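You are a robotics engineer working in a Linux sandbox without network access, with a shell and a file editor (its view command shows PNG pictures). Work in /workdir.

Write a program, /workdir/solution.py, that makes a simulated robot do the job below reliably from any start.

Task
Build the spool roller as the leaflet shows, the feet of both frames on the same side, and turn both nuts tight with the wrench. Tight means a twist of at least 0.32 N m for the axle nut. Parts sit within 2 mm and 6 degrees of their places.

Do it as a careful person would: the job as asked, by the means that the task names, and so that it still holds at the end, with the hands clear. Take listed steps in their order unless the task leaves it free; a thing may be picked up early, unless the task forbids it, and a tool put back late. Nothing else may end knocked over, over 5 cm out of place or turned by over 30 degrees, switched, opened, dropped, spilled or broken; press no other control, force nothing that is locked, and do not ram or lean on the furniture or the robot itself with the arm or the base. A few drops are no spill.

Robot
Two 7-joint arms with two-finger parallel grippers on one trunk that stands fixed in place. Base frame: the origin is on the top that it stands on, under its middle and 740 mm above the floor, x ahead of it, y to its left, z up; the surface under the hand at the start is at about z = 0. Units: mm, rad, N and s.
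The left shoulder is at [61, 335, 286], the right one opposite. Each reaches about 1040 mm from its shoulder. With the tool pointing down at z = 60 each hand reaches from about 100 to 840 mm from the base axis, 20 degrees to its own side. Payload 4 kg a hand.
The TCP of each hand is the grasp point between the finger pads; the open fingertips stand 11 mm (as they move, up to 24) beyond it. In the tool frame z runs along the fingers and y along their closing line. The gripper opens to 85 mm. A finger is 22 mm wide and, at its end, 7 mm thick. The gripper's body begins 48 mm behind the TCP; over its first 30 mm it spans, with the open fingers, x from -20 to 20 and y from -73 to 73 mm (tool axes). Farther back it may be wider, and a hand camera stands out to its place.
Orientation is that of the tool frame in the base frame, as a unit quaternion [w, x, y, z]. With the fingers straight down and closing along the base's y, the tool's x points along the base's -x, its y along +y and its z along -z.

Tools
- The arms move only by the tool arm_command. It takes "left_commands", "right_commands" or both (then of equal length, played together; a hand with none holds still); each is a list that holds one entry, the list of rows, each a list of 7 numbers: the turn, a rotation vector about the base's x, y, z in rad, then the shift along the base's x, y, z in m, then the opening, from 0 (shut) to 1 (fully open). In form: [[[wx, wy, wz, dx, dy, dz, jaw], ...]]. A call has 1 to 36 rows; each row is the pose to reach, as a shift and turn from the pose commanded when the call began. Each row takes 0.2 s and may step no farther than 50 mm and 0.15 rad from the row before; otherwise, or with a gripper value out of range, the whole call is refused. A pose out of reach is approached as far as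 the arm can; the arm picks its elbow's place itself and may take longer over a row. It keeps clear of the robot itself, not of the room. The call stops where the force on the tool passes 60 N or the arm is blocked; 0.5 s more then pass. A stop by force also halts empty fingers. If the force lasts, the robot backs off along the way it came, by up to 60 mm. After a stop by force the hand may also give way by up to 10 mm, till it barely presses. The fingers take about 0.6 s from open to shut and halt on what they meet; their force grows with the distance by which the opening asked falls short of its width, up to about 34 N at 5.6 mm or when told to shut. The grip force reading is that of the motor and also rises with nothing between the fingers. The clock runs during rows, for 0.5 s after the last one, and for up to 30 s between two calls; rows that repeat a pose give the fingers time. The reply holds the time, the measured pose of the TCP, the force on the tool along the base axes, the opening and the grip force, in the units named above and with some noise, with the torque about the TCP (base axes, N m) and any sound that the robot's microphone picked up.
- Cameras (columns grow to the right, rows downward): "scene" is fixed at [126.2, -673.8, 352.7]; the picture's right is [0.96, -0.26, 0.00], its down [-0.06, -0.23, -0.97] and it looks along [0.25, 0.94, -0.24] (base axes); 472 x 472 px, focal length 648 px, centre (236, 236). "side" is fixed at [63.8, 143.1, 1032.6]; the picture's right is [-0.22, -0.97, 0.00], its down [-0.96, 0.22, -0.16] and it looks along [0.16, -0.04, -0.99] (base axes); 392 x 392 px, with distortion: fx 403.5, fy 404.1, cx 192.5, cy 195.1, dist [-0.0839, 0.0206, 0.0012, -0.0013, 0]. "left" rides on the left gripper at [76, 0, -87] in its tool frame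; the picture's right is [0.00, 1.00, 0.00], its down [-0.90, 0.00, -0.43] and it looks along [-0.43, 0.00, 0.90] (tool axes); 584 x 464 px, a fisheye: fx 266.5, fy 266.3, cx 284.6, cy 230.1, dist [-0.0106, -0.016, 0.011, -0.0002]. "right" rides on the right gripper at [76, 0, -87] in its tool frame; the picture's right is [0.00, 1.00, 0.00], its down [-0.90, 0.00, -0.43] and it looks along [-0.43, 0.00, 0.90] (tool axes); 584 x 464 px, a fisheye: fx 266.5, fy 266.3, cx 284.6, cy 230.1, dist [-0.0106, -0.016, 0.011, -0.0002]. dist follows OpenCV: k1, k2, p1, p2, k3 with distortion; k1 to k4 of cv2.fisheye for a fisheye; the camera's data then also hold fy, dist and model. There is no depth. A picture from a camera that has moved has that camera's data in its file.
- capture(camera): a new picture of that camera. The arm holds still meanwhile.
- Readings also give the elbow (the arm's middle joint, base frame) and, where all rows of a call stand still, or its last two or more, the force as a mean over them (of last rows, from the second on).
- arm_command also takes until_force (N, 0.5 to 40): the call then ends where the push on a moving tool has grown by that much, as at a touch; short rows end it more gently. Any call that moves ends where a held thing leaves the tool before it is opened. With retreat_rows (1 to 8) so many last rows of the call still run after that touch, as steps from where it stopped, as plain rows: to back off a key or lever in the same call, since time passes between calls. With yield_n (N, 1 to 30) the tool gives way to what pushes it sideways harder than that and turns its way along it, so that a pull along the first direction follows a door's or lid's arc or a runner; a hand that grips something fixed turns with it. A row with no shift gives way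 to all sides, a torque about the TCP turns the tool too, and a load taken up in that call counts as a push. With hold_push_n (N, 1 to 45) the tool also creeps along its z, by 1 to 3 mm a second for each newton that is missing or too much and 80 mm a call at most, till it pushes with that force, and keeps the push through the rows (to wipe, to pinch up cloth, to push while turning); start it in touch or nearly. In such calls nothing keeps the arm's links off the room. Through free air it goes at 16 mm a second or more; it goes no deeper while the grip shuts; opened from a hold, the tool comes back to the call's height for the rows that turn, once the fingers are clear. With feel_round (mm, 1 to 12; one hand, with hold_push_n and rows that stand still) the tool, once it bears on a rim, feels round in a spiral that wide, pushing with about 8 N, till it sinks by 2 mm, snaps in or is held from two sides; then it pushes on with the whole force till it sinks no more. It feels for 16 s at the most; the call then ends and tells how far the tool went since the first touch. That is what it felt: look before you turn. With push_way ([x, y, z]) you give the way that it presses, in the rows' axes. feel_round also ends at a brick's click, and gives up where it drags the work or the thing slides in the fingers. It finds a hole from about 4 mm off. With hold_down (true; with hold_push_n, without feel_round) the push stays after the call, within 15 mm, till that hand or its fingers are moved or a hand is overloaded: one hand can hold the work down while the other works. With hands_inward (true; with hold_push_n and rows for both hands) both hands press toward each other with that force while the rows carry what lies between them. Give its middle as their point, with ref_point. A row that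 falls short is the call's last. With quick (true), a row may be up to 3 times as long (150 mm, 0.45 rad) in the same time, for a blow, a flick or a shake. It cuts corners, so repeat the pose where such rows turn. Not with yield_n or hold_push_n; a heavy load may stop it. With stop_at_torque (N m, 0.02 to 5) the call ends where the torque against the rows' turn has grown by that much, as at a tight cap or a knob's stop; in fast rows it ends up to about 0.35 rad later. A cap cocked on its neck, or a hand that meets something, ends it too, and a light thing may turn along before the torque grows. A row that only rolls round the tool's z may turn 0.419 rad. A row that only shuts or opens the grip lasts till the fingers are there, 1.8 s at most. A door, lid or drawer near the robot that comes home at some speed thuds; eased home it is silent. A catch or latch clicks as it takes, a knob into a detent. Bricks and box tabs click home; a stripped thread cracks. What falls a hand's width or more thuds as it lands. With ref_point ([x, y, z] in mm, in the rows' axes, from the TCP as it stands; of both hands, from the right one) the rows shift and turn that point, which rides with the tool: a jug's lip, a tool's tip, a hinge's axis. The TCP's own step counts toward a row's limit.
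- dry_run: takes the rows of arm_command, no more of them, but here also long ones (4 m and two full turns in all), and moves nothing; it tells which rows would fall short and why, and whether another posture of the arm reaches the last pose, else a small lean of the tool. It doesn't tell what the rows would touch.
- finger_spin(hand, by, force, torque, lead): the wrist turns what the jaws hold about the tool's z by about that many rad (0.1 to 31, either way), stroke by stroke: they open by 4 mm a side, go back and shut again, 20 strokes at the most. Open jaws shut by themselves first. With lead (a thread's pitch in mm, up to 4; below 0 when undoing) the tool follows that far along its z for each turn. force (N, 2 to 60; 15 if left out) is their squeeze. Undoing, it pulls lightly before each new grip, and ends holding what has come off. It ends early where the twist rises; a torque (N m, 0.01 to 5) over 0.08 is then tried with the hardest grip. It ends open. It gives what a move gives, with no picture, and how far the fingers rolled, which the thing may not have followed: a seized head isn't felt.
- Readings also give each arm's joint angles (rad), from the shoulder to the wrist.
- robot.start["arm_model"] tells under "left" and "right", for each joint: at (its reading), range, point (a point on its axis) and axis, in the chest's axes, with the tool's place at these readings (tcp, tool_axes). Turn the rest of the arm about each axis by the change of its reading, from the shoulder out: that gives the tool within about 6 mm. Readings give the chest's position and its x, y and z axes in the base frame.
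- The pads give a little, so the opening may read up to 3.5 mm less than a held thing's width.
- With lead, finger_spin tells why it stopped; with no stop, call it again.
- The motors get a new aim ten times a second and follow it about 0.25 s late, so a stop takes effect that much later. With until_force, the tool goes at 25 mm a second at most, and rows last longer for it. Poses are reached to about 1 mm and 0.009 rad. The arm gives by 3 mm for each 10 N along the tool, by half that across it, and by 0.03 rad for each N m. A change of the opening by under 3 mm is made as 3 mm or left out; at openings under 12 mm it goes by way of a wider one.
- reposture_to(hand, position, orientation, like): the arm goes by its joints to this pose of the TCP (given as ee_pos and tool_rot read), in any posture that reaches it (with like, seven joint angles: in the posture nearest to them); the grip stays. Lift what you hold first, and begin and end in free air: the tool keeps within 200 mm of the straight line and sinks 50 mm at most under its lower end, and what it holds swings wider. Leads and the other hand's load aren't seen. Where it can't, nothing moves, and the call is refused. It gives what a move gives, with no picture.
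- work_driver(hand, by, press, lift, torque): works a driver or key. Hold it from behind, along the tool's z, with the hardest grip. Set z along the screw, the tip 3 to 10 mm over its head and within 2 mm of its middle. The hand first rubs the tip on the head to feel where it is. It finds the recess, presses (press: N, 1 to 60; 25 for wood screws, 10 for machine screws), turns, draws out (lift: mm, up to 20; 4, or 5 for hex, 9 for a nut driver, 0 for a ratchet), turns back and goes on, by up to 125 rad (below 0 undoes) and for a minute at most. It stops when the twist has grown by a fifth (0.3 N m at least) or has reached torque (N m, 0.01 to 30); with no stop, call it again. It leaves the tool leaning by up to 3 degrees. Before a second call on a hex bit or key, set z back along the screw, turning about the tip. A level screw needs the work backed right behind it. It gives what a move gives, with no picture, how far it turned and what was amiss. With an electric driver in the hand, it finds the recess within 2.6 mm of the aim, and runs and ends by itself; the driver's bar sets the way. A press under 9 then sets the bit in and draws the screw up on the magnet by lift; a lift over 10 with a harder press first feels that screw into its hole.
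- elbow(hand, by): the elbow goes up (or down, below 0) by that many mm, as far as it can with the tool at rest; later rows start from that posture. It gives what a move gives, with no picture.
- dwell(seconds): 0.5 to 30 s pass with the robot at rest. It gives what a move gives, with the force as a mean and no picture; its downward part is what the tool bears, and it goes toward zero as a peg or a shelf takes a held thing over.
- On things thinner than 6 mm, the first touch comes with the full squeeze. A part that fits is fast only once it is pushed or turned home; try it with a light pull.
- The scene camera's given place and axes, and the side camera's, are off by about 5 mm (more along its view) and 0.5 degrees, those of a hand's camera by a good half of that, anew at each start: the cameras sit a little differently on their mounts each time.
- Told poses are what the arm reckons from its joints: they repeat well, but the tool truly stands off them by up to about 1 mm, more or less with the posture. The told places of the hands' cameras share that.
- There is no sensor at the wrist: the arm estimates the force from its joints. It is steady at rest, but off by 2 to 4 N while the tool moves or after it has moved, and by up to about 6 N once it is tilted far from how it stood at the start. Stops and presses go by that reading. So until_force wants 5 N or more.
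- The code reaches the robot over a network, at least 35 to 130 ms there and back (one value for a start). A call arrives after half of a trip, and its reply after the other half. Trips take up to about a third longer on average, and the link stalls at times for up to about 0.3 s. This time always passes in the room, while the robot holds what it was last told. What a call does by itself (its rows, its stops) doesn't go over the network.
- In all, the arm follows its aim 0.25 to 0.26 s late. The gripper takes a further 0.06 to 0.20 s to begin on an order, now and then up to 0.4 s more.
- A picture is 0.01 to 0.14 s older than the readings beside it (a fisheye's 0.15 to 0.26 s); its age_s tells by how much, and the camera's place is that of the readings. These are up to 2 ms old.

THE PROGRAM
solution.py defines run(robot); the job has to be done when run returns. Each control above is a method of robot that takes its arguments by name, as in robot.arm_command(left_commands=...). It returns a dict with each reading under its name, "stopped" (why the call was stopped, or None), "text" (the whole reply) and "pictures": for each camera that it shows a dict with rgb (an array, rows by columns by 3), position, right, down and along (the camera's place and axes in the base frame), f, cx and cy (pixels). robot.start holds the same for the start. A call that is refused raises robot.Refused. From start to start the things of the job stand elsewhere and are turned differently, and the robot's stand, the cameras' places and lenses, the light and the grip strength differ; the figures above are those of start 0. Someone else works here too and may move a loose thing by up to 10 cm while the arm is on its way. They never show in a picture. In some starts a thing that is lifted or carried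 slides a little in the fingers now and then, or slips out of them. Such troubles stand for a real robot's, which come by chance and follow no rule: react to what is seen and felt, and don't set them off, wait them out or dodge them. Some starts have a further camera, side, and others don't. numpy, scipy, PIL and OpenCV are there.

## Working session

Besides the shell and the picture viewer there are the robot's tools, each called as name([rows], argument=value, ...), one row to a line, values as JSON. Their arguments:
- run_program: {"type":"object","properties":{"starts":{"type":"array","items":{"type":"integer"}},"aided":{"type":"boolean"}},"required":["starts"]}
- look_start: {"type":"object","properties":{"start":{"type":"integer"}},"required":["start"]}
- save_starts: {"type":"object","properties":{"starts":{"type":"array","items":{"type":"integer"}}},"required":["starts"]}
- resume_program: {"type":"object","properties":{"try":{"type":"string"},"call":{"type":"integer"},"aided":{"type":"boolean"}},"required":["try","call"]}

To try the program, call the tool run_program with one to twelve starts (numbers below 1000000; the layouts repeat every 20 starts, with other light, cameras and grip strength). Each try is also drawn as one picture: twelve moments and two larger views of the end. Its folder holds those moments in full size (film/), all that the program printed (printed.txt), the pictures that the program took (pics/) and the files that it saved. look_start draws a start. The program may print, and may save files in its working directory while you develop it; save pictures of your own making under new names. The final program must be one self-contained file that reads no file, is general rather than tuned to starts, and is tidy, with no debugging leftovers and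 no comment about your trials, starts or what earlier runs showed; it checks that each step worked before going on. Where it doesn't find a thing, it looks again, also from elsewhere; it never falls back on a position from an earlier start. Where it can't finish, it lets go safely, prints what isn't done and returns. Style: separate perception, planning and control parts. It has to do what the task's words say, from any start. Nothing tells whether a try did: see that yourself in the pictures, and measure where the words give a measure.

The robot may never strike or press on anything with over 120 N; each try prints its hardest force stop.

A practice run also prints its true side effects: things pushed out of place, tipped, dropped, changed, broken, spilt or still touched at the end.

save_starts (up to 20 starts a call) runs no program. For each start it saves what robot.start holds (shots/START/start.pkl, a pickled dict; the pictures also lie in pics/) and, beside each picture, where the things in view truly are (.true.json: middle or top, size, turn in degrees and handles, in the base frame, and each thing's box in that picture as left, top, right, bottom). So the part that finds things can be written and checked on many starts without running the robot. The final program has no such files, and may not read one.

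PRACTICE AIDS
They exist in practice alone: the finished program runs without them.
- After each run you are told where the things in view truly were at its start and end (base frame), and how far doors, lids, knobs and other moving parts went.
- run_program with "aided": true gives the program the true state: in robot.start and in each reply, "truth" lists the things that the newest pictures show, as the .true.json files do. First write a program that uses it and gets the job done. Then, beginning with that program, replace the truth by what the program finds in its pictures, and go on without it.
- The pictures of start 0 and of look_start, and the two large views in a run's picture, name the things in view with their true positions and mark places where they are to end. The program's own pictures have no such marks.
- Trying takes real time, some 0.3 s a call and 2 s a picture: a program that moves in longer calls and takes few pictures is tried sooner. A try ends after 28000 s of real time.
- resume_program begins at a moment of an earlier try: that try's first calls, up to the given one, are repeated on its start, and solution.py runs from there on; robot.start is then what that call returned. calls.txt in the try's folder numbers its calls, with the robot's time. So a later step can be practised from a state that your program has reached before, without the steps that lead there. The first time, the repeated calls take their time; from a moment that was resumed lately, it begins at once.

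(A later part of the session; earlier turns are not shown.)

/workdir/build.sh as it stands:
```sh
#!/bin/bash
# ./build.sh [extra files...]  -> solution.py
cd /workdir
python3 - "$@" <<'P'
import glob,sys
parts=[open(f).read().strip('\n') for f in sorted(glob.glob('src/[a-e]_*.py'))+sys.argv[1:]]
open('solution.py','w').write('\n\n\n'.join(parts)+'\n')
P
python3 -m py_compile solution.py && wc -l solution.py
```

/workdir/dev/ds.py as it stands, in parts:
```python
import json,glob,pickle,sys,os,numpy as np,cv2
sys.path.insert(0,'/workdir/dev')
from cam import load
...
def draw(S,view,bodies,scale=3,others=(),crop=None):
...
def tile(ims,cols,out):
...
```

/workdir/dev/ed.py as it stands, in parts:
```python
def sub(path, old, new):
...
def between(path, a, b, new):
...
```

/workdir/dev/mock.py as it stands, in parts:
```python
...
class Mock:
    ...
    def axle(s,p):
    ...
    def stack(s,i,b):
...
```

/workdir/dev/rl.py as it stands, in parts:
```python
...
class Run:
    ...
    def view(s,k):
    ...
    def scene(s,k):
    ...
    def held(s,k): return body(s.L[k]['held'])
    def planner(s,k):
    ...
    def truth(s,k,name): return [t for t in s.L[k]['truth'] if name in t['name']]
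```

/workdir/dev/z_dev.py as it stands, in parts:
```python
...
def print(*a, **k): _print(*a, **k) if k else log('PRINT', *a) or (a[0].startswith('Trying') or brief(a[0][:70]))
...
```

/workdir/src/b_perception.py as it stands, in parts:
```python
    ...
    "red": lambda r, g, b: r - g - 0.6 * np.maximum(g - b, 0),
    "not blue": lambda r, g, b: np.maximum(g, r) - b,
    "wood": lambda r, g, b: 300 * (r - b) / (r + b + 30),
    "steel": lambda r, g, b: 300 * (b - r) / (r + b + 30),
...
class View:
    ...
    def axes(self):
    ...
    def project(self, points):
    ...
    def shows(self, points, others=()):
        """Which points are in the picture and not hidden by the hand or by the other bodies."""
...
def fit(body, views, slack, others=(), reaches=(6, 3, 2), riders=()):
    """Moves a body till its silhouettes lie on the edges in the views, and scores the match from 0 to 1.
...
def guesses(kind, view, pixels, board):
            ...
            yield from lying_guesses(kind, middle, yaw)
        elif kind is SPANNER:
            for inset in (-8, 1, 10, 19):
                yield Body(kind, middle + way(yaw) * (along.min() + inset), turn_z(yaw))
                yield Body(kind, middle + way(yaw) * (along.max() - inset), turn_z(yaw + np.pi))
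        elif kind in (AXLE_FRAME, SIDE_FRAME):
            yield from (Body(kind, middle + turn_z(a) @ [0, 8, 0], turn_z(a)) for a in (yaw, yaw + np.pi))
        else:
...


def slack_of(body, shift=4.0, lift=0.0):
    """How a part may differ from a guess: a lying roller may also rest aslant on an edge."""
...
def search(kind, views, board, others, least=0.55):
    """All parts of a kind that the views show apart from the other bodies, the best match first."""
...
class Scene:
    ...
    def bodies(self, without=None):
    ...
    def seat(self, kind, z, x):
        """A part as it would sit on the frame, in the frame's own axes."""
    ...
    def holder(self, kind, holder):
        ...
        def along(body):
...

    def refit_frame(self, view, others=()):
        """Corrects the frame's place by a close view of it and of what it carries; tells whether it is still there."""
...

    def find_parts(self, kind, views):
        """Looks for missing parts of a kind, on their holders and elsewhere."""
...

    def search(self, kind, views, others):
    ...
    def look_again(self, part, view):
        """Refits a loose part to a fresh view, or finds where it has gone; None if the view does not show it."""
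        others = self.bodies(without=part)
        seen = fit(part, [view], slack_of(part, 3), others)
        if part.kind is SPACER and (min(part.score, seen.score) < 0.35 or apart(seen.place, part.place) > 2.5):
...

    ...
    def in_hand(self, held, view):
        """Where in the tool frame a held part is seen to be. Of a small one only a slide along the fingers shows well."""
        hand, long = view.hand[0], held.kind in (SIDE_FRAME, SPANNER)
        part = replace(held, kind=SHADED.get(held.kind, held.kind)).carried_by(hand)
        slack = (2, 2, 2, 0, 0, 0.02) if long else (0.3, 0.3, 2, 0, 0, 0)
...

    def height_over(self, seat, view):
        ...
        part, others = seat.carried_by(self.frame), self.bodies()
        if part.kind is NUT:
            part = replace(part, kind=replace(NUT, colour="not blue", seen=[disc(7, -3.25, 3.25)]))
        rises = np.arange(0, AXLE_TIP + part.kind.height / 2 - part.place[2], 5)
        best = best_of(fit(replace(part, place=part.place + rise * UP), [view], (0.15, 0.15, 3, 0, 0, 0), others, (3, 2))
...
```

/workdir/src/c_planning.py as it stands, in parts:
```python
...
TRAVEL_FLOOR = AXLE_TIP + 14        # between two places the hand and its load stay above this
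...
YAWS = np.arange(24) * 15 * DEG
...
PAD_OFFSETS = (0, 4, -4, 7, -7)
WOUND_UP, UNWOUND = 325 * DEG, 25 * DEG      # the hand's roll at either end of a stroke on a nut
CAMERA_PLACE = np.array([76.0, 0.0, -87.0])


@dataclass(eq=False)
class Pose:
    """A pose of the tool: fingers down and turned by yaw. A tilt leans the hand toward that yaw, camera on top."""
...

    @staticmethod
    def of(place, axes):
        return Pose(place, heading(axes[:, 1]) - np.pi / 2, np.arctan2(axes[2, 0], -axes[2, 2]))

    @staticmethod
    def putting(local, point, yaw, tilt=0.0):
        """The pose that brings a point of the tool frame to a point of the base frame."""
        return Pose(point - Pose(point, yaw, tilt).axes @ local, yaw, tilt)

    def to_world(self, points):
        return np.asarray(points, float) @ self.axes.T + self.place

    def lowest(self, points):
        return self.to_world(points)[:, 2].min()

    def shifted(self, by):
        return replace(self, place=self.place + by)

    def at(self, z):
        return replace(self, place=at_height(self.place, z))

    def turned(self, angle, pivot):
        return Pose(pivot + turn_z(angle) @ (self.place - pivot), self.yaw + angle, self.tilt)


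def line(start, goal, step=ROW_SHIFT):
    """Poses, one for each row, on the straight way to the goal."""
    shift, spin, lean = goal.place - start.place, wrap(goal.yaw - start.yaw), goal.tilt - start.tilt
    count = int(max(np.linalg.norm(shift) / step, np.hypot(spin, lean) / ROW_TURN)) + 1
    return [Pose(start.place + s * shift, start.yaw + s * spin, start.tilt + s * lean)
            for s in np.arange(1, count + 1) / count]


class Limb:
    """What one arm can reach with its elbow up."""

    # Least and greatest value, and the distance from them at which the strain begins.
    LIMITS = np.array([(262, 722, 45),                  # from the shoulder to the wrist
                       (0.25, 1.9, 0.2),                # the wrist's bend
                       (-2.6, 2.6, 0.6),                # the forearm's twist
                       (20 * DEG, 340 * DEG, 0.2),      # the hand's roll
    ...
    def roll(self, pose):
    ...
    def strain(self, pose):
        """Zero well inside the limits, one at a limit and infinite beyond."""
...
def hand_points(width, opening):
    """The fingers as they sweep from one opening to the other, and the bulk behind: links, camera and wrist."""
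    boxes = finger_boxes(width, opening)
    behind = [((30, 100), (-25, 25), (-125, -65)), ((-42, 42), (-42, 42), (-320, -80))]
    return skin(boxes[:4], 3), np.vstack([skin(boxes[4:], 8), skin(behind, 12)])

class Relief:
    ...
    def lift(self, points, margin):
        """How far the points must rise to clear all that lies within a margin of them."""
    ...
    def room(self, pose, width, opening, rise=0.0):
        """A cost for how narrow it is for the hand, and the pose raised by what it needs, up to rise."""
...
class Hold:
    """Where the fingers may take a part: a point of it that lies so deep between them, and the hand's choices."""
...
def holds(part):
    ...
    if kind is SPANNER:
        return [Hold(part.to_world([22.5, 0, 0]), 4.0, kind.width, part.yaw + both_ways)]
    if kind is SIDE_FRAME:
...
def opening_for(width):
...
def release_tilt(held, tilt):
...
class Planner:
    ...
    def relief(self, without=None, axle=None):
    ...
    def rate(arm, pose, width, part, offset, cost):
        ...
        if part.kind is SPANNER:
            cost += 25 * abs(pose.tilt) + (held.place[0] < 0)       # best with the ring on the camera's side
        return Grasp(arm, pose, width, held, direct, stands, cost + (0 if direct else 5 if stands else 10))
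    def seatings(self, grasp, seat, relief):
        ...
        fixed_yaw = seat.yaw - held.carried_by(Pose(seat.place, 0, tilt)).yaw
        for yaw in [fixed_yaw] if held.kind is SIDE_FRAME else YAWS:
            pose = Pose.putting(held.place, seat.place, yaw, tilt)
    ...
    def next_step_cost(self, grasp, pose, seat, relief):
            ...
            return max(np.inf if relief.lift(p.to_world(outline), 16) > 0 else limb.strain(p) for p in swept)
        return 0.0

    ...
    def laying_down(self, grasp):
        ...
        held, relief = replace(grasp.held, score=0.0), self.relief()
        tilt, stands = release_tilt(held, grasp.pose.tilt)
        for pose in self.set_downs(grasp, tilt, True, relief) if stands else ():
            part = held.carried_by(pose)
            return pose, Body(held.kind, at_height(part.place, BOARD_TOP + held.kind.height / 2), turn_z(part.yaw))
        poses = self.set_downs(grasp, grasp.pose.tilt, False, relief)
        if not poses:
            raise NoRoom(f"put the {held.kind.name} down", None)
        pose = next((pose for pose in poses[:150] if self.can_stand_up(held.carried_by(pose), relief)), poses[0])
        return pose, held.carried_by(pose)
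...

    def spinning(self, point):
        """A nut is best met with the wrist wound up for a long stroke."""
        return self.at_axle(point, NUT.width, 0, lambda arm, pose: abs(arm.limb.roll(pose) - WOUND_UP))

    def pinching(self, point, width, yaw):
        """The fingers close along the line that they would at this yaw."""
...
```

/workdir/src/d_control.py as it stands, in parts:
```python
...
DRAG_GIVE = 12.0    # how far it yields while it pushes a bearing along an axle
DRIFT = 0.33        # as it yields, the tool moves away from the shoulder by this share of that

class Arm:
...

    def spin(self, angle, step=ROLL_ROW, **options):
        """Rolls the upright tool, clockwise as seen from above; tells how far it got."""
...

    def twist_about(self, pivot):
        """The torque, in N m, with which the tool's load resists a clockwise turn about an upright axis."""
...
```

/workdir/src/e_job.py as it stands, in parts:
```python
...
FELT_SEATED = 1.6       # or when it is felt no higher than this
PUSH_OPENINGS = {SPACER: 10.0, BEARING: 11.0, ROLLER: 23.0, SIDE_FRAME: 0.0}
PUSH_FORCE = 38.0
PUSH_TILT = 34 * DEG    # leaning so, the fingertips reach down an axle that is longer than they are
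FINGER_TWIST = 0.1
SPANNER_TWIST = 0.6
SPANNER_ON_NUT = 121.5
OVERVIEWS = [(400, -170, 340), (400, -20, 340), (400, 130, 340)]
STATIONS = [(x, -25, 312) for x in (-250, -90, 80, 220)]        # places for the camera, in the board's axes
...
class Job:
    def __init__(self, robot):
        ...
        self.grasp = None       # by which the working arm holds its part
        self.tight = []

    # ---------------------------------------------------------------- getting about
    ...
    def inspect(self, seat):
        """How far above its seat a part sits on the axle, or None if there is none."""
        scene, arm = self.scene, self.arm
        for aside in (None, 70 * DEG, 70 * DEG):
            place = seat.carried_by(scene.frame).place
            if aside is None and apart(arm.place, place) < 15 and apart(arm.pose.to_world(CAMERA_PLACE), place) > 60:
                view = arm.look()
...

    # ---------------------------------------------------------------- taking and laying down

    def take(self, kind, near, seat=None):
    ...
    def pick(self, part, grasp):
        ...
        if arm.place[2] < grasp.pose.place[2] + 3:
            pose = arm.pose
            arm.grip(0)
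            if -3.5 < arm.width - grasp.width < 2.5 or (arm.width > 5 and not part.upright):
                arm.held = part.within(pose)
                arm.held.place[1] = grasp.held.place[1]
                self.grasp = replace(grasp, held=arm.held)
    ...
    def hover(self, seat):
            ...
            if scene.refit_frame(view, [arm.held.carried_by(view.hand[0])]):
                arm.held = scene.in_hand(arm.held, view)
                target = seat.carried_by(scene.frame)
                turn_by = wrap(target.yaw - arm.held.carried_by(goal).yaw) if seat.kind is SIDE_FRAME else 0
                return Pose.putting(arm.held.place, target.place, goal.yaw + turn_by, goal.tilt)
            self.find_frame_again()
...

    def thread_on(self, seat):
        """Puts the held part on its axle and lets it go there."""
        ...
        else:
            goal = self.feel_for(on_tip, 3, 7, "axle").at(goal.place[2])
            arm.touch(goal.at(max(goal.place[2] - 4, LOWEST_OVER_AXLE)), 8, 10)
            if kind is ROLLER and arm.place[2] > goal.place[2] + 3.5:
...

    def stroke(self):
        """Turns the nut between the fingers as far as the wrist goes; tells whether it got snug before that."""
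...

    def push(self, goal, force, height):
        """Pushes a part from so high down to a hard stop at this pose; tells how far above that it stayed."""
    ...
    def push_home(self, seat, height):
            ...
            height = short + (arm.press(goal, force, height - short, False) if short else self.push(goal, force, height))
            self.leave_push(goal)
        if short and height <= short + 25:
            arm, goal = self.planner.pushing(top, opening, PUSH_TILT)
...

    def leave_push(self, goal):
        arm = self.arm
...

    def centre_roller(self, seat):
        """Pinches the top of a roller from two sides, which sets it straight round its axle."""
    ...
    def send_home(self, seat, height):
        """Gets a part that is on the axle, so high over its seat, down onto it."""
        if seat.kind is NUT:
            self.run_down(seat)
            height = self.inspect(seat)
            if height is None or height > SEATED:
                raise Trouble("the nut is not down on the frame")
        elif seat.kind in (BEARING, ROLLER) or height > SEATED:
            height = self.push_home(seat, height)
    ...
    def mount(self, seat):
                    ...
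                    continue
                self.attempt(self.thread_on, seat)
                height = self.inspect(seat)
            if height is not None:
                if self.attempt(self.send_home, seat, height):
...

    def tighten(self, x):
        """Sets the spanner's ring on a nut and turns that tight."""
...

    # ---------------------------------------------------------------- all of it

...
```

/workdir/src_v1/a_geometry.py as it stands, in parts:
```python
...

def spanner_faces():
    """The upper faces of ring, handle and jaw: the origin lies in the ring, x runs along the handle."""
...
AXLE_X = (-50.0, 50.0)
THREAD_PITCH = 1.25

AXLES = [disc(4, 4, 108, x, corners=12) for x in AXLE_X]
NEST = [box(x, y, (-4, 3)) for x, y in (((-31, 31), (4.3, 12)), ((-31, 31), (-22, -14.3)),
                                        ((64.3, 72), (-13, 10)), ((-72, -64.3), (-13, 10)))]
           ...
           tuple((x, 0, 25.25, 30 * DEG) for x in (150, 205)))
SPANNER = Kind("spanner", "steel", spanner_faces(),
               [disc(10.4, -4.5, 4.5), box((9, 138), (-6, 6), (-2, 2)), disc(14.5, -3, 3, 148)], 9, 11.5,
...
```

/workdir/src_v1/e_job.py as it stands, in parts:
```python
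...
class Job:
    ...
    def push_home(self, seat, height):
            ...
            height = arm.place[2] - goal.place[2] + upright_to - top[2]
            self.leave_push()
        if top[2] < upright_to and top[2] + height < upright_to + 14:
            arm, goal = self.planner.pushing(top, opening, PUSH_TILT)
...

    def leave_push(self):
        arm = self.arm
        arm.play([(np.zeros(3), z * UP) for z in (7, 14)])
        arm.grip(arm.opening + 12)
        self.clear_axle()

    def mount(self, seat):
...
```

View /workdir/pics/z3.png

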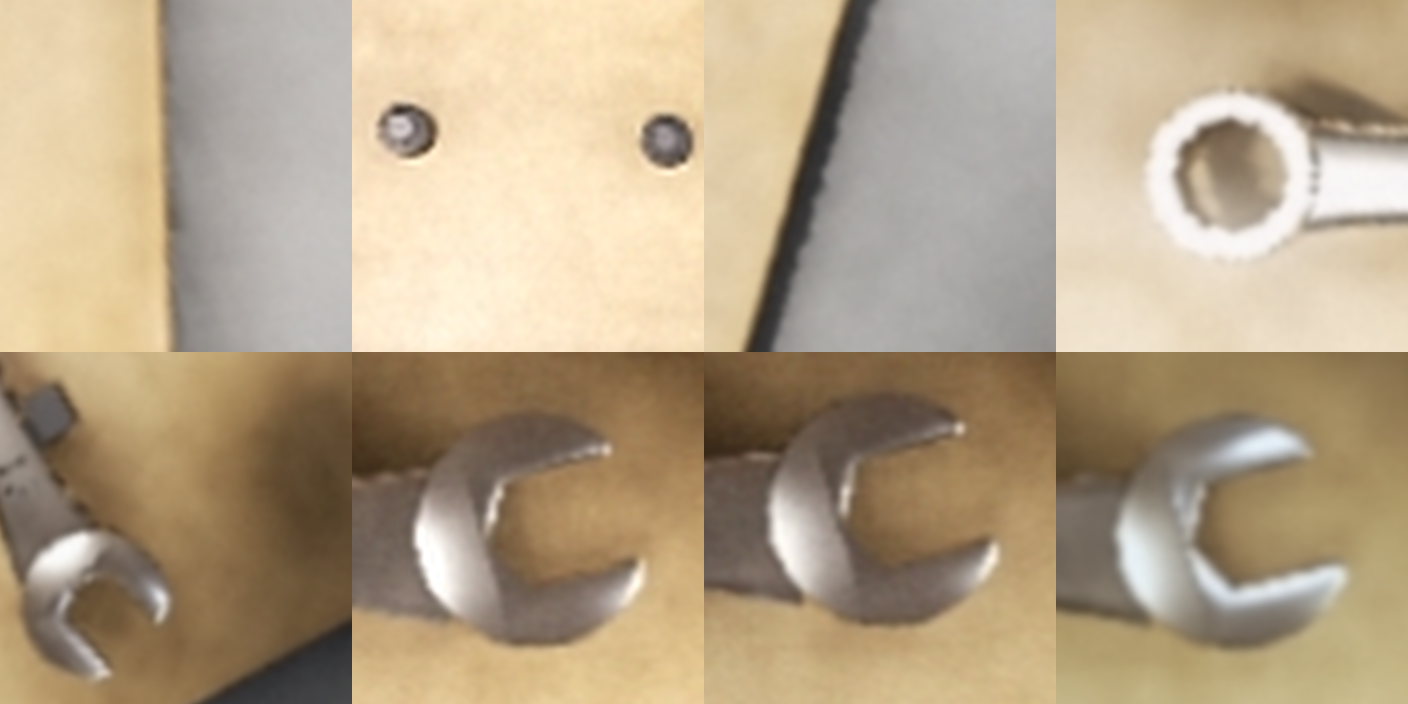

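```bash
cd /workdir && cp -r src src_v2 && cat > /tmp/e1.py <<'P'
import sys; sys.path.insert(0,'/workdir/dev')
from ed import *
# ---------------- geometry
between('a','def spanner_faces():','@dataclass(eq=False)\nclass Kind','''def on_handle(points):
    """Points given from the spanner's ring along its handle, in the axes of its jaw."""
    return (np.asarray(points, float) - [SPANNER_LENGTH, 0]) @ turn_z(JAW_ANGLE)[:2, :2]


def spanner(thick):
    """The spanner, or only its upper faces: the origin lies where a nut sits in the jaw, and x points out of that."""
    stations = [(8, 5.8), (30, 5.2), (70, 5.6), (110, 6.8), (138, 8.8)]
    pieces = [(on_handle([(a, -p), (b, -q), (b, q), (a, p)]), 2) for (a, p), (b, q) in zip(stations, stations[1:])]
    pieces.append((on_handle(circle(10.4, 24)[:, :2]), 4.5))
    for flat in np.array([90, 150, 210, 270]) * DEG:        # the head lies behind four flats of the nut
        angles = flat + np.linspace(-1, 1, 9) * np.arccos((6.9 + 1.9 * np.cos(flat)) / 14.5)
        pieces.append((14.5 * np.c_[np.cos(angles), np.sin(angles)] - [1.9, 0], 3))
    return [Prism(outline, -half if thick else half, half) for outline, half in pieces]


''')
sub('a','THREAD_PITCH = 1.25\n','THREAD_PITCH = 1.25\nSPANNER_LENGTH = 150.0      # from the middle of its ring to that of its jaw\nJAW_ANGLE = 15 * DEG\n')
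between('a','SPANNER = Kind(','PLANK =','''SPANNER = Kind("spanner", "steel", spanner(False), spanner(True), 9, 13.5, ((269, -68, 28, JAW_ANGLE),),
               (disc(7.2, 4.5, 4.5, *on_handle([0, 0])),))
''')
# ---------------- perception
between('b','            for inset in (-8, 1, 10, 19):','        elif kind in (AXLE_FRAME, SIDE_FRAME):','''            for inset in (-8, 1, 10, 19):
                yield Body(kind, middle + way(yaw) * (along.max() - inset), turn_z(yaw + JAW_ANGLE))
                yield Body(kind, middle + way(yaw) * (along.min() + inset), turn_z(yaw + JAW_ANGLE + np.pi))
''')
between('b','    def refit_frame(self','    def find_parts(self','''    def refit_board(self, view, others=()):
        board = fit(self.board, [view], (2, 2, 0, 0, 0, 0.01), [*self.bodies(without=self.board), *others])
        self.board = board if board.score > 0.5 else self.board

    def refit_frame(self, view, others=()):
        """Corrects the frame's place by a close view of it and of what it carries; tells whether it is still there."""
        self.refit_board(view, others)
        riders = [part for part in self.mounted if part.kind is not NUT]
        frame = fit(replace(self.frame, axes=self.board.axes), [view], (2, 2, 0, 0, 0, 0.008), [*self.loose, *others],
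                    riders=riders)
        self.frame = frame if frame.score > 0.45 else self.frame
        return frame.score > 0.45

''')
sub('b','''        others = self.bodies(without=part)
        seen = fit(''','''        self.refit_board(view)
        others = self.bodies(without=part)
        seen = fit(''')
sub('b','''        hand, long = view.hand[0], held.kind in (SIDE_FRAME, SPANNER)
''','''        hand, long = view.hand[0], held.kind is SIDE_FRAME
''')
sub('b','''        if part.kind is NUT:
            part = replace(part, kind=replace(NUT, colour="not blue", seen=[disc(7, -3.25, 3.25)]))
''','')
sub('b','''    "not blue": lambda r, g, b: np.maximum(g, r) - b,
''','')
# ---------------- planning
sub('c','''WOUND_UP, UNWOUND = 325 * DEG, 25 * DEG      # the hand's roll at either end of a stroke on a nut
''','''WOUND_UP, UNWOUND = 325 * DEG, 25 * DEG      # the hand's roll at either end of a stroke on a nut
FLAT = 60 * DEG                     # from one flat of a nut to the next
JAW_CLEAR = 17.0                    # drawn back so far, the spanner's jaw is clear of the nut
''')
sub('c','''    behind = [((30, 100), (-25, 25), (-125, -65)), ((-42, 42), (-42, 42), (-320, -80))]
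''','''    behind = [((30, 100), (-25, 25), (-125, -65)), ((30, 72), (-47, 47), (-175, -138)), ((-50, 44), (-44, 44), (-320, -80))]
''')
sub('c','the bulk behind: links, camera and wrist.','the bulk behind: links, cameras and wrist.')
sub('c','''        return [Hold(part.to_world([22.5, 0, 0]), 4.0, kind.width, part.yaw + both_ways)]''',
'''        return [Hold(part.to_world([*on_handle([92, 0]), 0]), 9, kind.width, part.yaw - JAW_ANGLE + both_ways)]''')
sub('c','# best with the ring on','# best with the jaw on')
sub('c','''        for yaw in [fixed_yaw] if held.kind is SIDE_FRAME else YAWS:''','''        for yaw in {SIDE_FRAME: [fixed_yaw], SPANNER: fixed_yaw + YAWS[::4]}.get(held.kind, YAWS):''')
between('c','        if kind is SPANNER:\n            outline','        return 0.0','''        if kind is SPANNER:
            outline = grasp.held.to_world(np.c_[on_handle([(x, 0) for x in range(-30, 130, 4)]), np.zeros(40)])
            swept = [pose.turned(-angle, seat.place) for angle in np.linspace(-0.1, FLAT + 0.2, 7)]
            return max(np.inf if relief.lift(p.to_world(outline), 18) > 0
                       else limb.strain(p) + relief.room(p, grasp.width, grasp.width + 16)[0] for p in swept)
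''')
sub('c','''        tilt, stands = release_tilt(held, grasp.pose.tilt)
        for pose in self.set_downs(''','''        tilt, stands = release_tilt(held, grasp.pose.tilt)
        if held.kind in (SPANNER, SIDE_FRAME):      # these go back on their rests
            part = self.scene.holder(held.kind, held.kind.holders[0])
            yaw = part.yaw - held.carried_by(Pose(part.place, 0, grasp.pose.tilt)).yaw
            pose = Pose.putting(held.place, part.place, yaw, grasp.pose.tilt)
            if self.effort(grasp.arm, pose, TRAVEL_FLOOR - BOARD_TOP) < np.inf and relief.lift(part.corners(), 2) < 5:
                return pose, part
        for pose in self.set_downs(''')
between('c','    def spinning(self, point):','    def pinching(','''    def spinning(self, point):
        """At a nut the wrist needs room to roll both ways."""
        return self.at_axle(point, NUT.width, 0, lambda arm, pose: 3 * abs(arm.limb.roll(pose) - WOUND_UP + 1.5 * FLAT))

''')
# ---------------- control
sub('d','''DRIFT = 0.33 ''','''SPIN_SQUEEZE = 8.0  # the fingers only run a nut down; it is for the spanner to tighten it
DRIFT = 0.33 ''')
between('d','    def spin(self, angle','    def twist_about(','''    def spin(self, angle):
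        """Rolls the upright tool, clockwise as seen from above."""
        count = int(abs(angle) / ROLL_ROW) + 1
        self.play([(-UP * angle * k / count, np.zeros(3)) for k in [*range(1, count + 1), count]])

    def spin_down(self, angle):
        """Turns a nut down its thread stroke by stroke; tells whether it got snug on the way."""
        self.read(self.robot.finger_spin(hand=self.side, by=float(min(angle, 31)), force=SPIN_SQUEEZE, lead=THREAD_PITCH))
        self.correct_aim()
        self.opening = min(self.width, FULLY_OPEN)
        return "too hard" in (self.stopped or "")

''')
# ---------------- job
sub('e','''PUSH_OPENINGS = {SPACER: 10.0, BEARING: 11.0, ROLLER: 23.0, SIDE_FRAME: 0.0}''','''PUSH_OPENINGS = {SPACER: 10.0, BEARING: 11.0, ROLLER: 23.0, SIDE_FRAME: 0.0, NUT: 11.0}''')
sub('e','FINGER_TWIST = 0.1\n','')
sub('e','SPANNER_ON_NUT = 121.5\n','')
sub('e','        self.tight = []\n','        self.tight = []         # the nuts that the spanner has been turned on far enough\n')
sub('e','''        scene, arm = self.scene, self.arm
        for aside in (None, 70''','''        scene, arm = self.scene, self.arm
        if seat.kind is NUT:
            return self.feel_nut(seat)
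        for aside in (None, 70''')
sub('e','''    # ---------------------------------------------------------------- taking and laying down
''','''    def feel_nut(self, seat):
        """The same for a nut, which does not show well on the frame: the fingertips touch it, astride the axle."""
        arm, goal = self.planner.spinning(seat.carried_by(self.scene.frame).place + NUT.height / 2 * UP)
        self.reach_over(arm, goal, PUSH_OPENINGS[NUT])
        arm.touch(goal.shifted(-5 * UP), 6, 18)
        height = arm.place[2] - goal.place[2]
        self.leave_push()
        return height if height > -3 else None

    # ---------------------------------------------------------------- taking and laying down
''')
sub('e','''            pose = arm.pose
            arm.grip(0)
            if -3.5 < arm.width - grasp.width < 2.5 or (arm.width > 5 and not part.upright):
                arm.held = part.within(pose)
''','''            arm.grip(0)
            if -3.5 < arm.width - grasp.width < 2.5 or (arm.width > 5 and not part.upright):
                arm.held = part.within(arm.pose)
''')
sub('e','''                arm.held = scene.in_hand(arm.held, view)
                target = seat.carried_by(scene.frame)
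                turn_by = wrap(target.yaw - arm.held.carried_by(goal).yaw) if seat.kind is SIDE_FRAME else 0
''','''                arm.held = scene.in_hand(arm.held, view) if seat.kind is not SPANNER else arm.held
                target = seat.carried_by(scene.frame)
                turn_by = wrap(target.yaw - arm.held.carried_by(goal).yaw, FLAT) * (seat.kind in (SIDE_FRAME, SPANNER))
''')
between('e','    def thread_on(self, seat):','        else:\n            goal = self.feel_for(on_tip, 3, 7','''    def feel_tip(self, on_tip):
        """Touches the axle's tip with the held part's rim; gives the pose at the height that this proves."""
        arm, aside = self.arm, on_tip.shifted(4.5 * on_tip.axes[:, 1])
        arm.go(aside.shifted(4 * UP))
        if not arm.touch(aside.shifted(-6 * UP), 6, 10):
            raise Trouble(f"the {arm.held.kind.name} did not meet the axle")
        on_tip = on_tip.at(arm.place[2])
        arm.rise(3)
        return on_tip

    def thread_on(self, seat):
        """Puts the held part on its axle and lets it go there."""
        arm, kind = self.arm, seat.kind
        goal = self.hover(seat)
        on_tip = self.sunk(goal, 0)
        if kind is BEARING:         # it grips the axle, so the fingers only start it
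            self.feel_for(self.feel_tip(on_tip), 3, 0.8, "axle")
            arm.press(arm.aimed, 20)
        elif kind is NUT:           # one long stroke starts it on the thread
            self.feel_for(self.feel_tip(on_tip), 3, 0.8, "axle")
            arm.nudge(-1.3 * UP)
            arm.spin(arm.roll - UNWOUND)
''')
between('e','    def stroke(self):','    def push(self, goal','''    def run_down(self, seat, height):
        """Spins a nut down from so high till it is snug, then eases it back so that its flats are known."""
        part = seat.carried_by(self.scene.frame)
        for _ in range(4):
            arm, goal = self.planner.spinning(part.place + (height - 1.2) * UP)
            self.reach_over(arm, goal, opening_for(NUT.width))
            arm.touch(goal, 10, 0)
            snug = arm.spin_down(2 * np.pi * max(height, 0) / THREAD_PITCH + 4)
            if snug:
                arm.grip(0)
                arm.spin(-FLAT)
                seat.axes = turn_z(arm.pose.yaw - self.scene.frame.yaw)
            self.leave_push()
            height = self.feel_nut(seat)
            if height is None:
                raise Trouble("the nut is not on its thread")
            if snug and height < FELT_SEATED + 0.5:
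                return
        raise Trouble("the nut does not go down to the frame")

''')
sub('e','''            self.leave_push(goal)
        if short and''','''            self.leave_push()
        if short and''')
sub('e','''            self.leave_push(goal)
        return height''','''            self.leave_push()
        return height''')
between('e','    def leave_push(self, goal):','    def centre_roller(','''    def leave_push(self):
        """The fingers open first: under load they may have folded in on the axle."""
        self.arm.grip(min(self.arm.width + 12, FULLY_OPEN))
        self.clear_axle()

''')
between('e','        if seat.kind is NUT:\n            self.run_down(seat)','        elif seat.kind in (BEARING, ROLLER) or','''        if seat.kind is NUT:
            self.run_down(seat, height)
''')
sub('e','''                self.attempt(self.thread_on, seat)
                height = self.inspect(seat)
''','''                started = self.attempt(self.thread_on, seat)
                height = self.inspect(seat)
                if height is None and started and seat.kind is BEARING:     # it may sit askew on the tip
                    self.attempt(self.push_home, seat, AXLE_TIP + BEARING.height - seat.carried_by(self.scene.frame).place[2])
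                    height = self.inspect(seat)
''')
between('e','    def tighten(self, x):','    # ---------------------------------------------------------------- all of it','''    @staticmethod
    def jaw_seat(nut):
        """The spanner with its jaw on a nut and bearing lightly on the frame."""
        return replace(nut, kind=SPANNER, place=nut.place - 0.5 * UP)

    def tighten(self, nut):
        """Turns a nut flat by flat with the spanner's jaw till it is tight."""
        arm = self.arm
        on = self.hover(self.jaw_seat(nut))
        jaw = arm.held.carried_by(on)
        off = on.shifted(-JAW_CLEAR * way(jaw.yaw))
        arm.go(off.at(arm.place[2]))
        arm.touch(off, 8, 8)
        on, off = (pose.at(max(pose.place[2], arm.place[2] - 0.5)) for pose in (on, off))
        for _ in range(8):
            arm.follow(line(arm.aimed, on.shifted(-0.7 * way(jaw.yaw)), 2), until_force=8)
            tight = self.stroke(jaw.place)
            corner = arm.held.carried_by(arm.pose).yaw
            nut.axes = turn_z(corner - self.scene.frame.yaw)
            arm.move(line(arm.aimed, arm.aimed.shifted(-JAW_CLEAR * way(corner)), 4))
            if tight:
                self.tight.append(nut)
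                return self.clear_axle()
            back = arm.aimed
            arm.move([back.turned(angle, jaw.place) for angle in np.linspace(0, wrap(off.yaw - back.yaw), 11)[1:]])
        raise Trouble("the nut did not get tight")

    def stroke(self, pivot):
        """Turns the spanner by one flat, or till the nut is tight, and takes the load off it; tells whether it is tight."""
        arm, start = self.arm, self.arm.aimed
        free = arm.twist_about(pivot)
        for angle in np.arange(0.04, FLAT + 0.08, 0.04):
            arm.follow([start.turned(-angle, pivot)] * 2)
            tight = arm.twist_about(pivot) - free > SPANNER_TWIST
            if tight:
                break
        arm.follow([start.turned((0.12 if tight else 0.06) - angle, pivot)] * 2)
        return tight

    def tighten_both(self):
        nuts = [part for part in self.scene.mounted if part.kind is NUT and part not in self.tight]
        if nuts:
            self.fetch(SPANNER, self.jaw_seat(nuts[0]))
            for nut in nuts:
                self.tighten(nut)
            self.lay_down()

''')
P
python3 /tmp/e1.py && ./build.sh
```

```text
1872 solution.py
```

```bash
cd /workdir && cat > dev/t12.py <<'P'
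import sys; sys.path.insert(0,'dev')
from rl import *
def fix(sc):
    sc.loose=[b for b in sc.loose if b.kind is not SPANNER]; return sc
for st in map(int,sys.argv[1:]):
    r=Run('011_start%d'%st); out=[]; T=None
    for k,l in enumerate(r.L):
        T=(r.truth(k,'spanner') or [T])[0]
        if k<11 or not l['why'].startswith(('take','look_from')) or not T or (l['t']<480 and k%3): continue
        sc=fix(r.scene(k)); v=r.view(k); sc.refit_board(v)
        f=sc.search(SPANNER,[v],sc.bodies()); h=sc.holder(SPANNER,SPANNER.holders[0]); g=fit(h,[v],slack_of(h,2),sc.bodies(),(3,2))
        def d(b): 
            e=b.to_world([*on_handle([76.5,0]),0])-T['centre']; return '%.2f(%.0f,%.0f,%.0f)'%(b.score,e[0],e[1],wrap(b.yaw-JAW_ANGLE-sc.board.yaw)/DEG)
        out.append('%d:h%s'%(k,d(g) if g.score else '-')+''.join(' s'+d(b) for b in f))
    print(st,' | '.join(out),flush=True)
P
python3 dev/t12.py 140 141 143 145 146 148
```

```text
140 15:h0.41(1,0,-0) | 18:h- | 21:h0.43(1,-1,-1) | 24:h0.49(0,-1,-0) | 27:h- | 30:h- | 33:h- | 36:h- | 39:h0.46(0,2,-1) s0.62(153,-17,-167) | 41:h0.36(0,2,-1) | 44:h- | 45:h0.63(2,-3,0) | 46:h0.40(-0,1,-1) | 49:h0.58(3,-1,0) | 52:h0.52(2,-2,-0) | 53:h0.64(2,-2,0) | 61:h0.61(1,-1,0) s0.59(-1,0,-1) | 62:h0.77(2,-2,0) | 70:h0.67(0,-1,-0) s0.58(-0,-4,-1) | 71:h0.72(1,-1,0) s0.69(-0,-3,-0) | 72:h0.55(0,-1,0)
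141 15:h0.47(2,-0,-2) | 18:h- | 30:h0.60(1,-0,-1) s0.82(142,-22,-175) | 44:h0.48(-0,-1,-0) | 47:h- | 49:h0.55(2,-1,-1) | 50:h0.50(1,-2,-0) | 53:h0.43(1,-2,-0) | 63:h0.70(1,-1,-0) s0.72(0,-4,-1) | 64:h0.51(1,-1,-0) | 65:h0.51(1,-1,-1) | 66:h0.54(3,0,-0) | 70:h- | 71:h0.57(1,-1,-0) s0.56(-0,-9,-1) | 72:h0.67(1,-3,0) s0.63(-0,-4,-0) | 73:h0.59(0,-3,0) | 78:h0.56(0,-2,0) | 81:h0.78(-1,-2,-1) | 82:h0.57(1,-2,0) s0.65(4,321,-175) | 83:h0.66(1,-2,-0) s0.62(-1,-3,-0) | 84:h0.53(-1,-2,0) | 85:h0.61(0,-1,-1) s0.57(-2,-9,-1) | 86:h- | 87:h0.93(0,1,2) | 88:h0.66(-0,-3,-0) s0.63(2,-4,-1) | 89:h0.69(1,-2,0) s0.68(-4,3,-0) | 90:h- | 91:h0.46(-1,-2,0) | 92:h0.56(-1,-1,-0) s0.56(2,-11,-1) | 93:h- | 94:h0.59(1,-1,0) s0.58(-1,-2,-0) | 95:h0.53(3,-1,0) | 96:h0.59(0,-3,0) | 97:h0.60(-0,-2,-0) s0.56(-2,-11,-1) | 98:h0.59(-0,-4,-0) | 99:h0.62(2,-2,0) s0.61(-4,5,-1) | 100:h0.51(2,-1,-1) s0.59(21,91,-3) | 101:h0.51(-0,-2,0) | 102:h0.49(1,1,-1) | 103:h- | 104:h0.45(-0,0,-1)
143 12:h0.46(0,-1,-0) | 15:h- | 18:h- | 21:h- | 24:h0.58(2,-1,-0) s0.57(-2,-10,-0) | 27:h- | 42:h0.51(0,-2,-1) | 46:h0.50(1,-2,-0) | 47:h0.64(2,-3,-0) | 51:h0.54(0,-1,-0) | 52:h0.57(2,-2,-0) s0.60(-5,-13,-0) | 53:h0.56(2,-2,-0) | 61:h- | 62:h0.69(-2,-2,-0) s0.66(-3,-9,-0) | 63:h0.74(-1,-3,-0) s0.69(-2,-4,-0) | 64:h0.61(-1,-4,0) s0.56(-3,-6,1) | 69:h0.56(-0,-0,0) | 72:h0.75(-1,-1,-0) s0.78(-1,-1,-1) | 73:h0.67(0,-1,0) s0.63(-5,-0,-0)
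145 24:h0.09(1,-1,-0) | 27:h- | 44:h0.09(1,-1,-1) | 45:h0.06(-0,1,-0) | 48:h0.03(-1,1,1) | 51:h0.01(2,-1,0) | 52:h0.21(3,2,-3) | 53:h0.12(0,-0,-0) | 55:h0.05(1,-1,0) | 56:h0.02(2,-0,-1) | 62:h0.02(-0,-0,0) | 63:h0.03(-2,0,1) | 64:h0.10(-4,-1,1) | 66:h- | 69:h0.05(6,-0,0) | 70:h0.07(1,1,-1) | 71:h0.06(0,1,1) | 72:h0.01(2,-1,0) | 73:h0.02(2,-1,0) | 74:h0.05(1,-1,1) | 75:h- | 76:h0.03(4,-1,-1) | 77:h- | 78:h0.05(-1,-1,2) | 79:h0.01(2,-1,-0) | 80:h0.01(4,-1,-2) | 81:h0.06(1,-1,0) | 82:h0.04(2,-1,-1) | 83:h0.14(-0,-1,2) s0.59(28,230,-160) | 84:h0.07(0,2,1) s0.64(85,402,179) | 85:h0.02(1,-1,1) | 86:h0.04(-0,-0,1) | 87:h0.05(1,0,4) | 88:h0.06(5,-1,-2) | 89:h- | 90:h0.10(1,-2,-1) | 91:h0.04(2,-1,-0) | 92:h0.04(-1,-1,2) | 97:h0.03(-1,-1,1) | 98:h0.03(-1,-3,1) | 99:h0.05(0,-1,-1) | 100:h0.01(-0,-1,-0) | 101:h0.05(6,-2,-4) | 102:h- | 103:h- | 104:h0.04(-1,-1,0) | 105:h0.11(-1,-1,-0) | 106:h0.16(-3,-3,1) | 107:h0.10(-1,-3,0) | 108:h0.04(0,-1,-1) | 109:h0.03(-2,-1,1) | 110:h- | 111:h- | 112:h0.11(-1,-2,1) | 113:h0.15(0,-0,-3) s0.57(25,119,118) | 114:h0.05(-1,-1,0) | 115:h0.03(-1,-1,1) | 116:h0.12(3,-0,-2) | 117:h- | 118:h- | 119:h0.08(4,-1,-2) | 120:h0.08(-0,1,0) | 121:h0.11(0,-2,-1) | 122:h0.05(-1,-1,0) | 123:h0.08(-1,-2,-1) | 124:h0.16(-1,-2,-0) | 125:h- | 126:h- | 127:h0.04(1,-0,-1) | 128:h- | 129:h0.05(-1,-1,0) | 130:h0.13(-1,-3,-1) | 131:h0.04(2,-1,-2) | 132:h0.03(-1,-1,-0) | 133:h0.05(-3,-1,2) | 134:h- | 135:h- | 136:h0.08(2,-1,-1) | 137:h- | 138:h0.04(-0,-3,-0) | 139:h- | 140:h0.02(-1,-1,1) s0.55(16,463,-45) | 141:h0.06(1,-1,-1) | 142:h0.25(-3,-2,1) | 143:h0.05(-0,-0,-1) | 144:h0.03(-0,-1,-0) | 145:h0.06(0,-1,-1) | 146:h0.04(-1,-1,0) | 147:h0.09(-1,-2,-2) | 148:h0.18(-1,-3,1) | 149:h- | 150:h- | 151:h0.58(-1,-0,0) s0.59(0,1,0) | 152:h- | 153:h0.08(-2,0,-1) | 154:h- | 155:h0.02(-2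,-1,1) | 156:h0.03(-1,-1,0) | 157:h0.04(0,-1,-1) | 158:h0.09(1,-3,2) | 159:h0.03(-1,-1,1) | 160:h0.05(-1,-1,1) | 161:h0.11(-1,-1,-1) s0.90(68,346,48) | 162:h0.03(-4,-1,2) | 163:h0.15(-2,-3,6) | 164:h0.20(-1,-2,1) | 165:h- | 166:h- | 167:h0.02(-1,-1,0) | 168:h- | 169:h0.05(-1,-1,0) | 170:h0.07(-0,0,0) | 171:h0.17(-1,2,-1) s0.62(87,92,179) | 172:h0.01(-1,-1,0) | 173:h0.02(-0,-1,-0) | 174:h- | 175:h- | 176:h0.04(-1,-1,0) | 177:h- | 178:h0.06(0,-1,-1) | 179:h0.06(-1,-1,0) | 180:h0.03(-0,-1,-0) | 181:h0.06(3,-1,-2) | 182:h0.04(0,-1,-1) s0.66(142,152,-0) | 183:h- | 184:h- | 185:h0.04(0,-1,-0) | 186:h- | 187:h0.06(-0,-1,-1) | 188:h- | 189:h0.02(-0,-1,-0) | 190:h0.07(-0,-1,-0) | 191:h0.25(-3,-1,1) | 192:h0.05(0,-1,-0) | 193:h0.04(-2,-1,1) | 194:h0.06(-1,-1,0) | 195:h0.04(-2,-1,1) | 196:h0.09(-1,-1,1) | 197:h0.08(0,-2,0)
146 24:h0.71(1,-1,-1) s0.73(-3,-7,-1) | 27:h0.77(3,-0,0) s0.71(2,-2,-0) | 33:h- | 36:h- | 39:h- | 42:h- | 45:h0.60(-2,-1,-1) | 48:h0.55(-1,-1,-0) s0.58(59,206,179) | 51:h0.70(1,-1,0) s0.61(-6,-0,0) | 54:h0.68(0,-2,1) s0.65(-6,-4,1) | 55:h0.80(2,-2,0) | 65:h0.67(1,-1,1) s0.59(-6,-1,1) | 68:h0.74(-0,-1,-0) s0.72(-1,-1,-1) | 69:h0.75(1,-1,0) s0.69(-4,0,0)
148 18:h- | 21:h- | 24:h0.92(1,-0,-0) s0.80(136,-27,176) | 27:h- | 43:h0.67(2,-2,-0) s0.65(-5,-9,-0) | 46:h0.56(1,-2,-0) | 52:h0.55(1,-1,-0) | 53:h0.64(2,-2,0) | 54:h0.63(2,-2,-0) | 58:h0.60(1,-1,-1) | 59:h0.62(2,-2,-0) | 60:h0.58(2,-1,-0) | 62:h0.58(1,-1,-0) | 63:h0.60(2,-2,-0) | 64:h0.61(2,-2,-0) | 66:h0.62(1,-1,-1) | 67:h0.63(2,-2,-0)
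```

```bash
cd /workdir && cat > dev/t13.py <<'P'
import sys; sys.path.insert(0,'dev')
from rl import *
ims=[]
for st in range(140,152):
    r=Run('011_start%d'%st); best=None
    for k,l in enumerate(r.L[:12]):
        if not l['frame']: continue
        sc=r.scene(k); h=sc.holder(SPANNER,SPANNER.holders[0]); v=r.view(k); p=sc.board.to_world([190,-40,20]); d=np.linalg.norm(p-v.eye)
        if v.shows(p[None])[0] and (best is None or d<best[0]): best=(d,v,sc,k)
    d,v,sc,k=best
    g=np.stack(np.meshgrid(np.linspace(95,295,400),np.linspace(25,-100,250)),-1)
    P=sc.board.to_world(np.dstack([g,g[...,0]*0+23]).reshape(-1,3)); px=v.project(P).reshape(250,400,2).astype(np.float32)
    im=cv2.remap(v.rgb[...,::-1].copy(),px[...,0],px[...,1],cv2.INTER_CUBIC); cv2.putText(im,'%d:%d'%(st,k),(5,245),0,.6,(0,0,255),2); ims.append(im)
tile(ims,4,'pics/z4.png')
P
python3 dev/t13.py; grep -n "part spanner\|part nut" runs/011_start145/log.txt | cut -c1-150
```

```text
47:  50.2 part spanner [ 237.79 -109.21   28.  ] up s0.60 truth-est [-0.48  0.21  0.  ] tilt 2
48:  50.2 part nut [ 305.26 -139.83   25.25] up s0.85 truth-est [-0.26 -0.17 -0.25] tilt 0
49:  50.2 part nut [ 305.22 -194.93   25.25] up s0.85 truth-est [-0.22 -0.07 -0.25] tilt 0
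```

View /workdir/pics/z4.png

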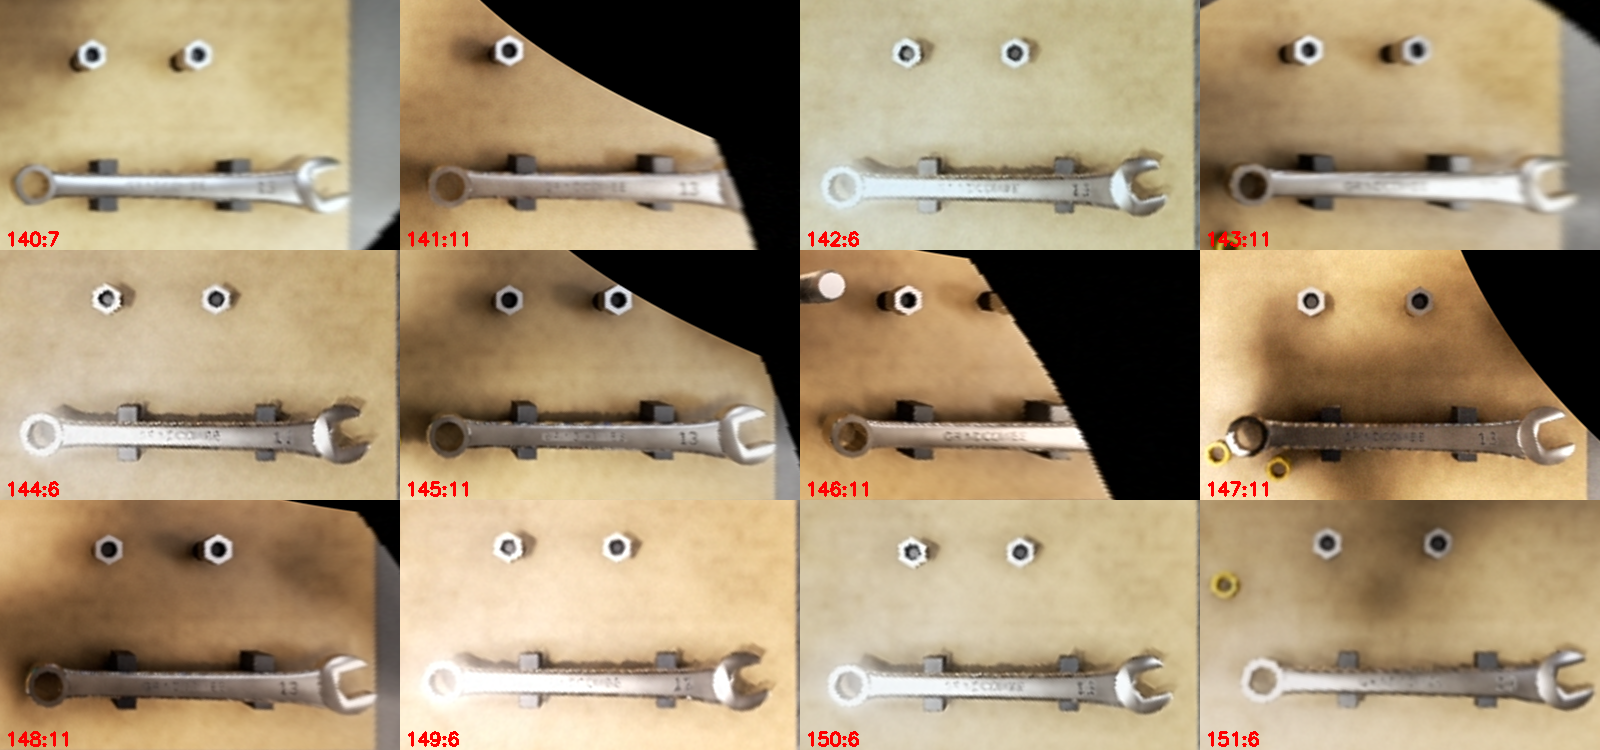

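```bash
cd /workdir && python3 - <<'P'
import sys; sys.path.insert(0,'dev')
from rl import *
ims=[]
for st,k in ((145,44),(145,53),(145,72),(141,44),(140,46),(143,51)):
    r=Run('011_start%d'%st); sc=r.scene(k); v=r.view(k); sc.refit_board(v); h=sc.holder(SPANNER,SPANNER.holders[0]); sc.loose=[b for b in sc.loose if b.kind is not SPANNER]
    g=fit(h,[v],slack_of(h,2),sc.bodies(),(3,2)); print(r.L[k]['why'],g.score,r.truth(k,'spanner'))
    ims.append(draw(S,v,[g],2,sc.bodies(),crop=(h.to_world([*on_handle([80,0]),0]),260)))
tile(ims,3,'pics/z5.png')
P
```

```text
look_from<inspect<mount<build 0.08938099823171627 [{'name': 'spanner', 'centre': [237.0, -185.0, 28.0], 'size': [174.0, 30.0, 9.0], 'yaw': -90.0, 'tilt': 2, 'foot_top_z': [23.0, 33.0], 'handles': [[236.0, -186.0, 28.0]]}]
take<fetch<attempt<mount 0.11842062364117917 [{'name': 'spanner', 'centre': [237.0, -185.0, 28.0], 'size': [174.0, 30.0, 9.0], 'yaw': -90.0, 'tilt': 2, 'foot_top_z': [23.0, 33.0], 'handles': [[236.0, -186.0, 28.0]]}]
look_from<find_part<take<fetch 0.009873837088810997 []
take<fetch<attempt<mount 0.48000584492926857 [{'name': 'spanner', 'centre': [187.0, -185.0, 28.0], 'size': [174.0, 30.0, 9.0], 'yaw': -90.0, 'tilt': 2, 'foot_top_z': [23.0, 33.0], 'handles': [[186.0, -186.0, 28.0]]}]
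take<fetch<attempt<mount 0.404733700805372 []
look_from<inspect<send_home<attempt 0.5420640454115819 [{'name': 'spanner', 'centre': [187.0, -135.0, 28.0], 'size': [174.0, 30.0, 9.0], 'yaw': -90.0, 'tilt': 2, 'foot_top_z': [23.0, 33.0], 'handles': [[186.0, -136.0, 28.0]]}]
```

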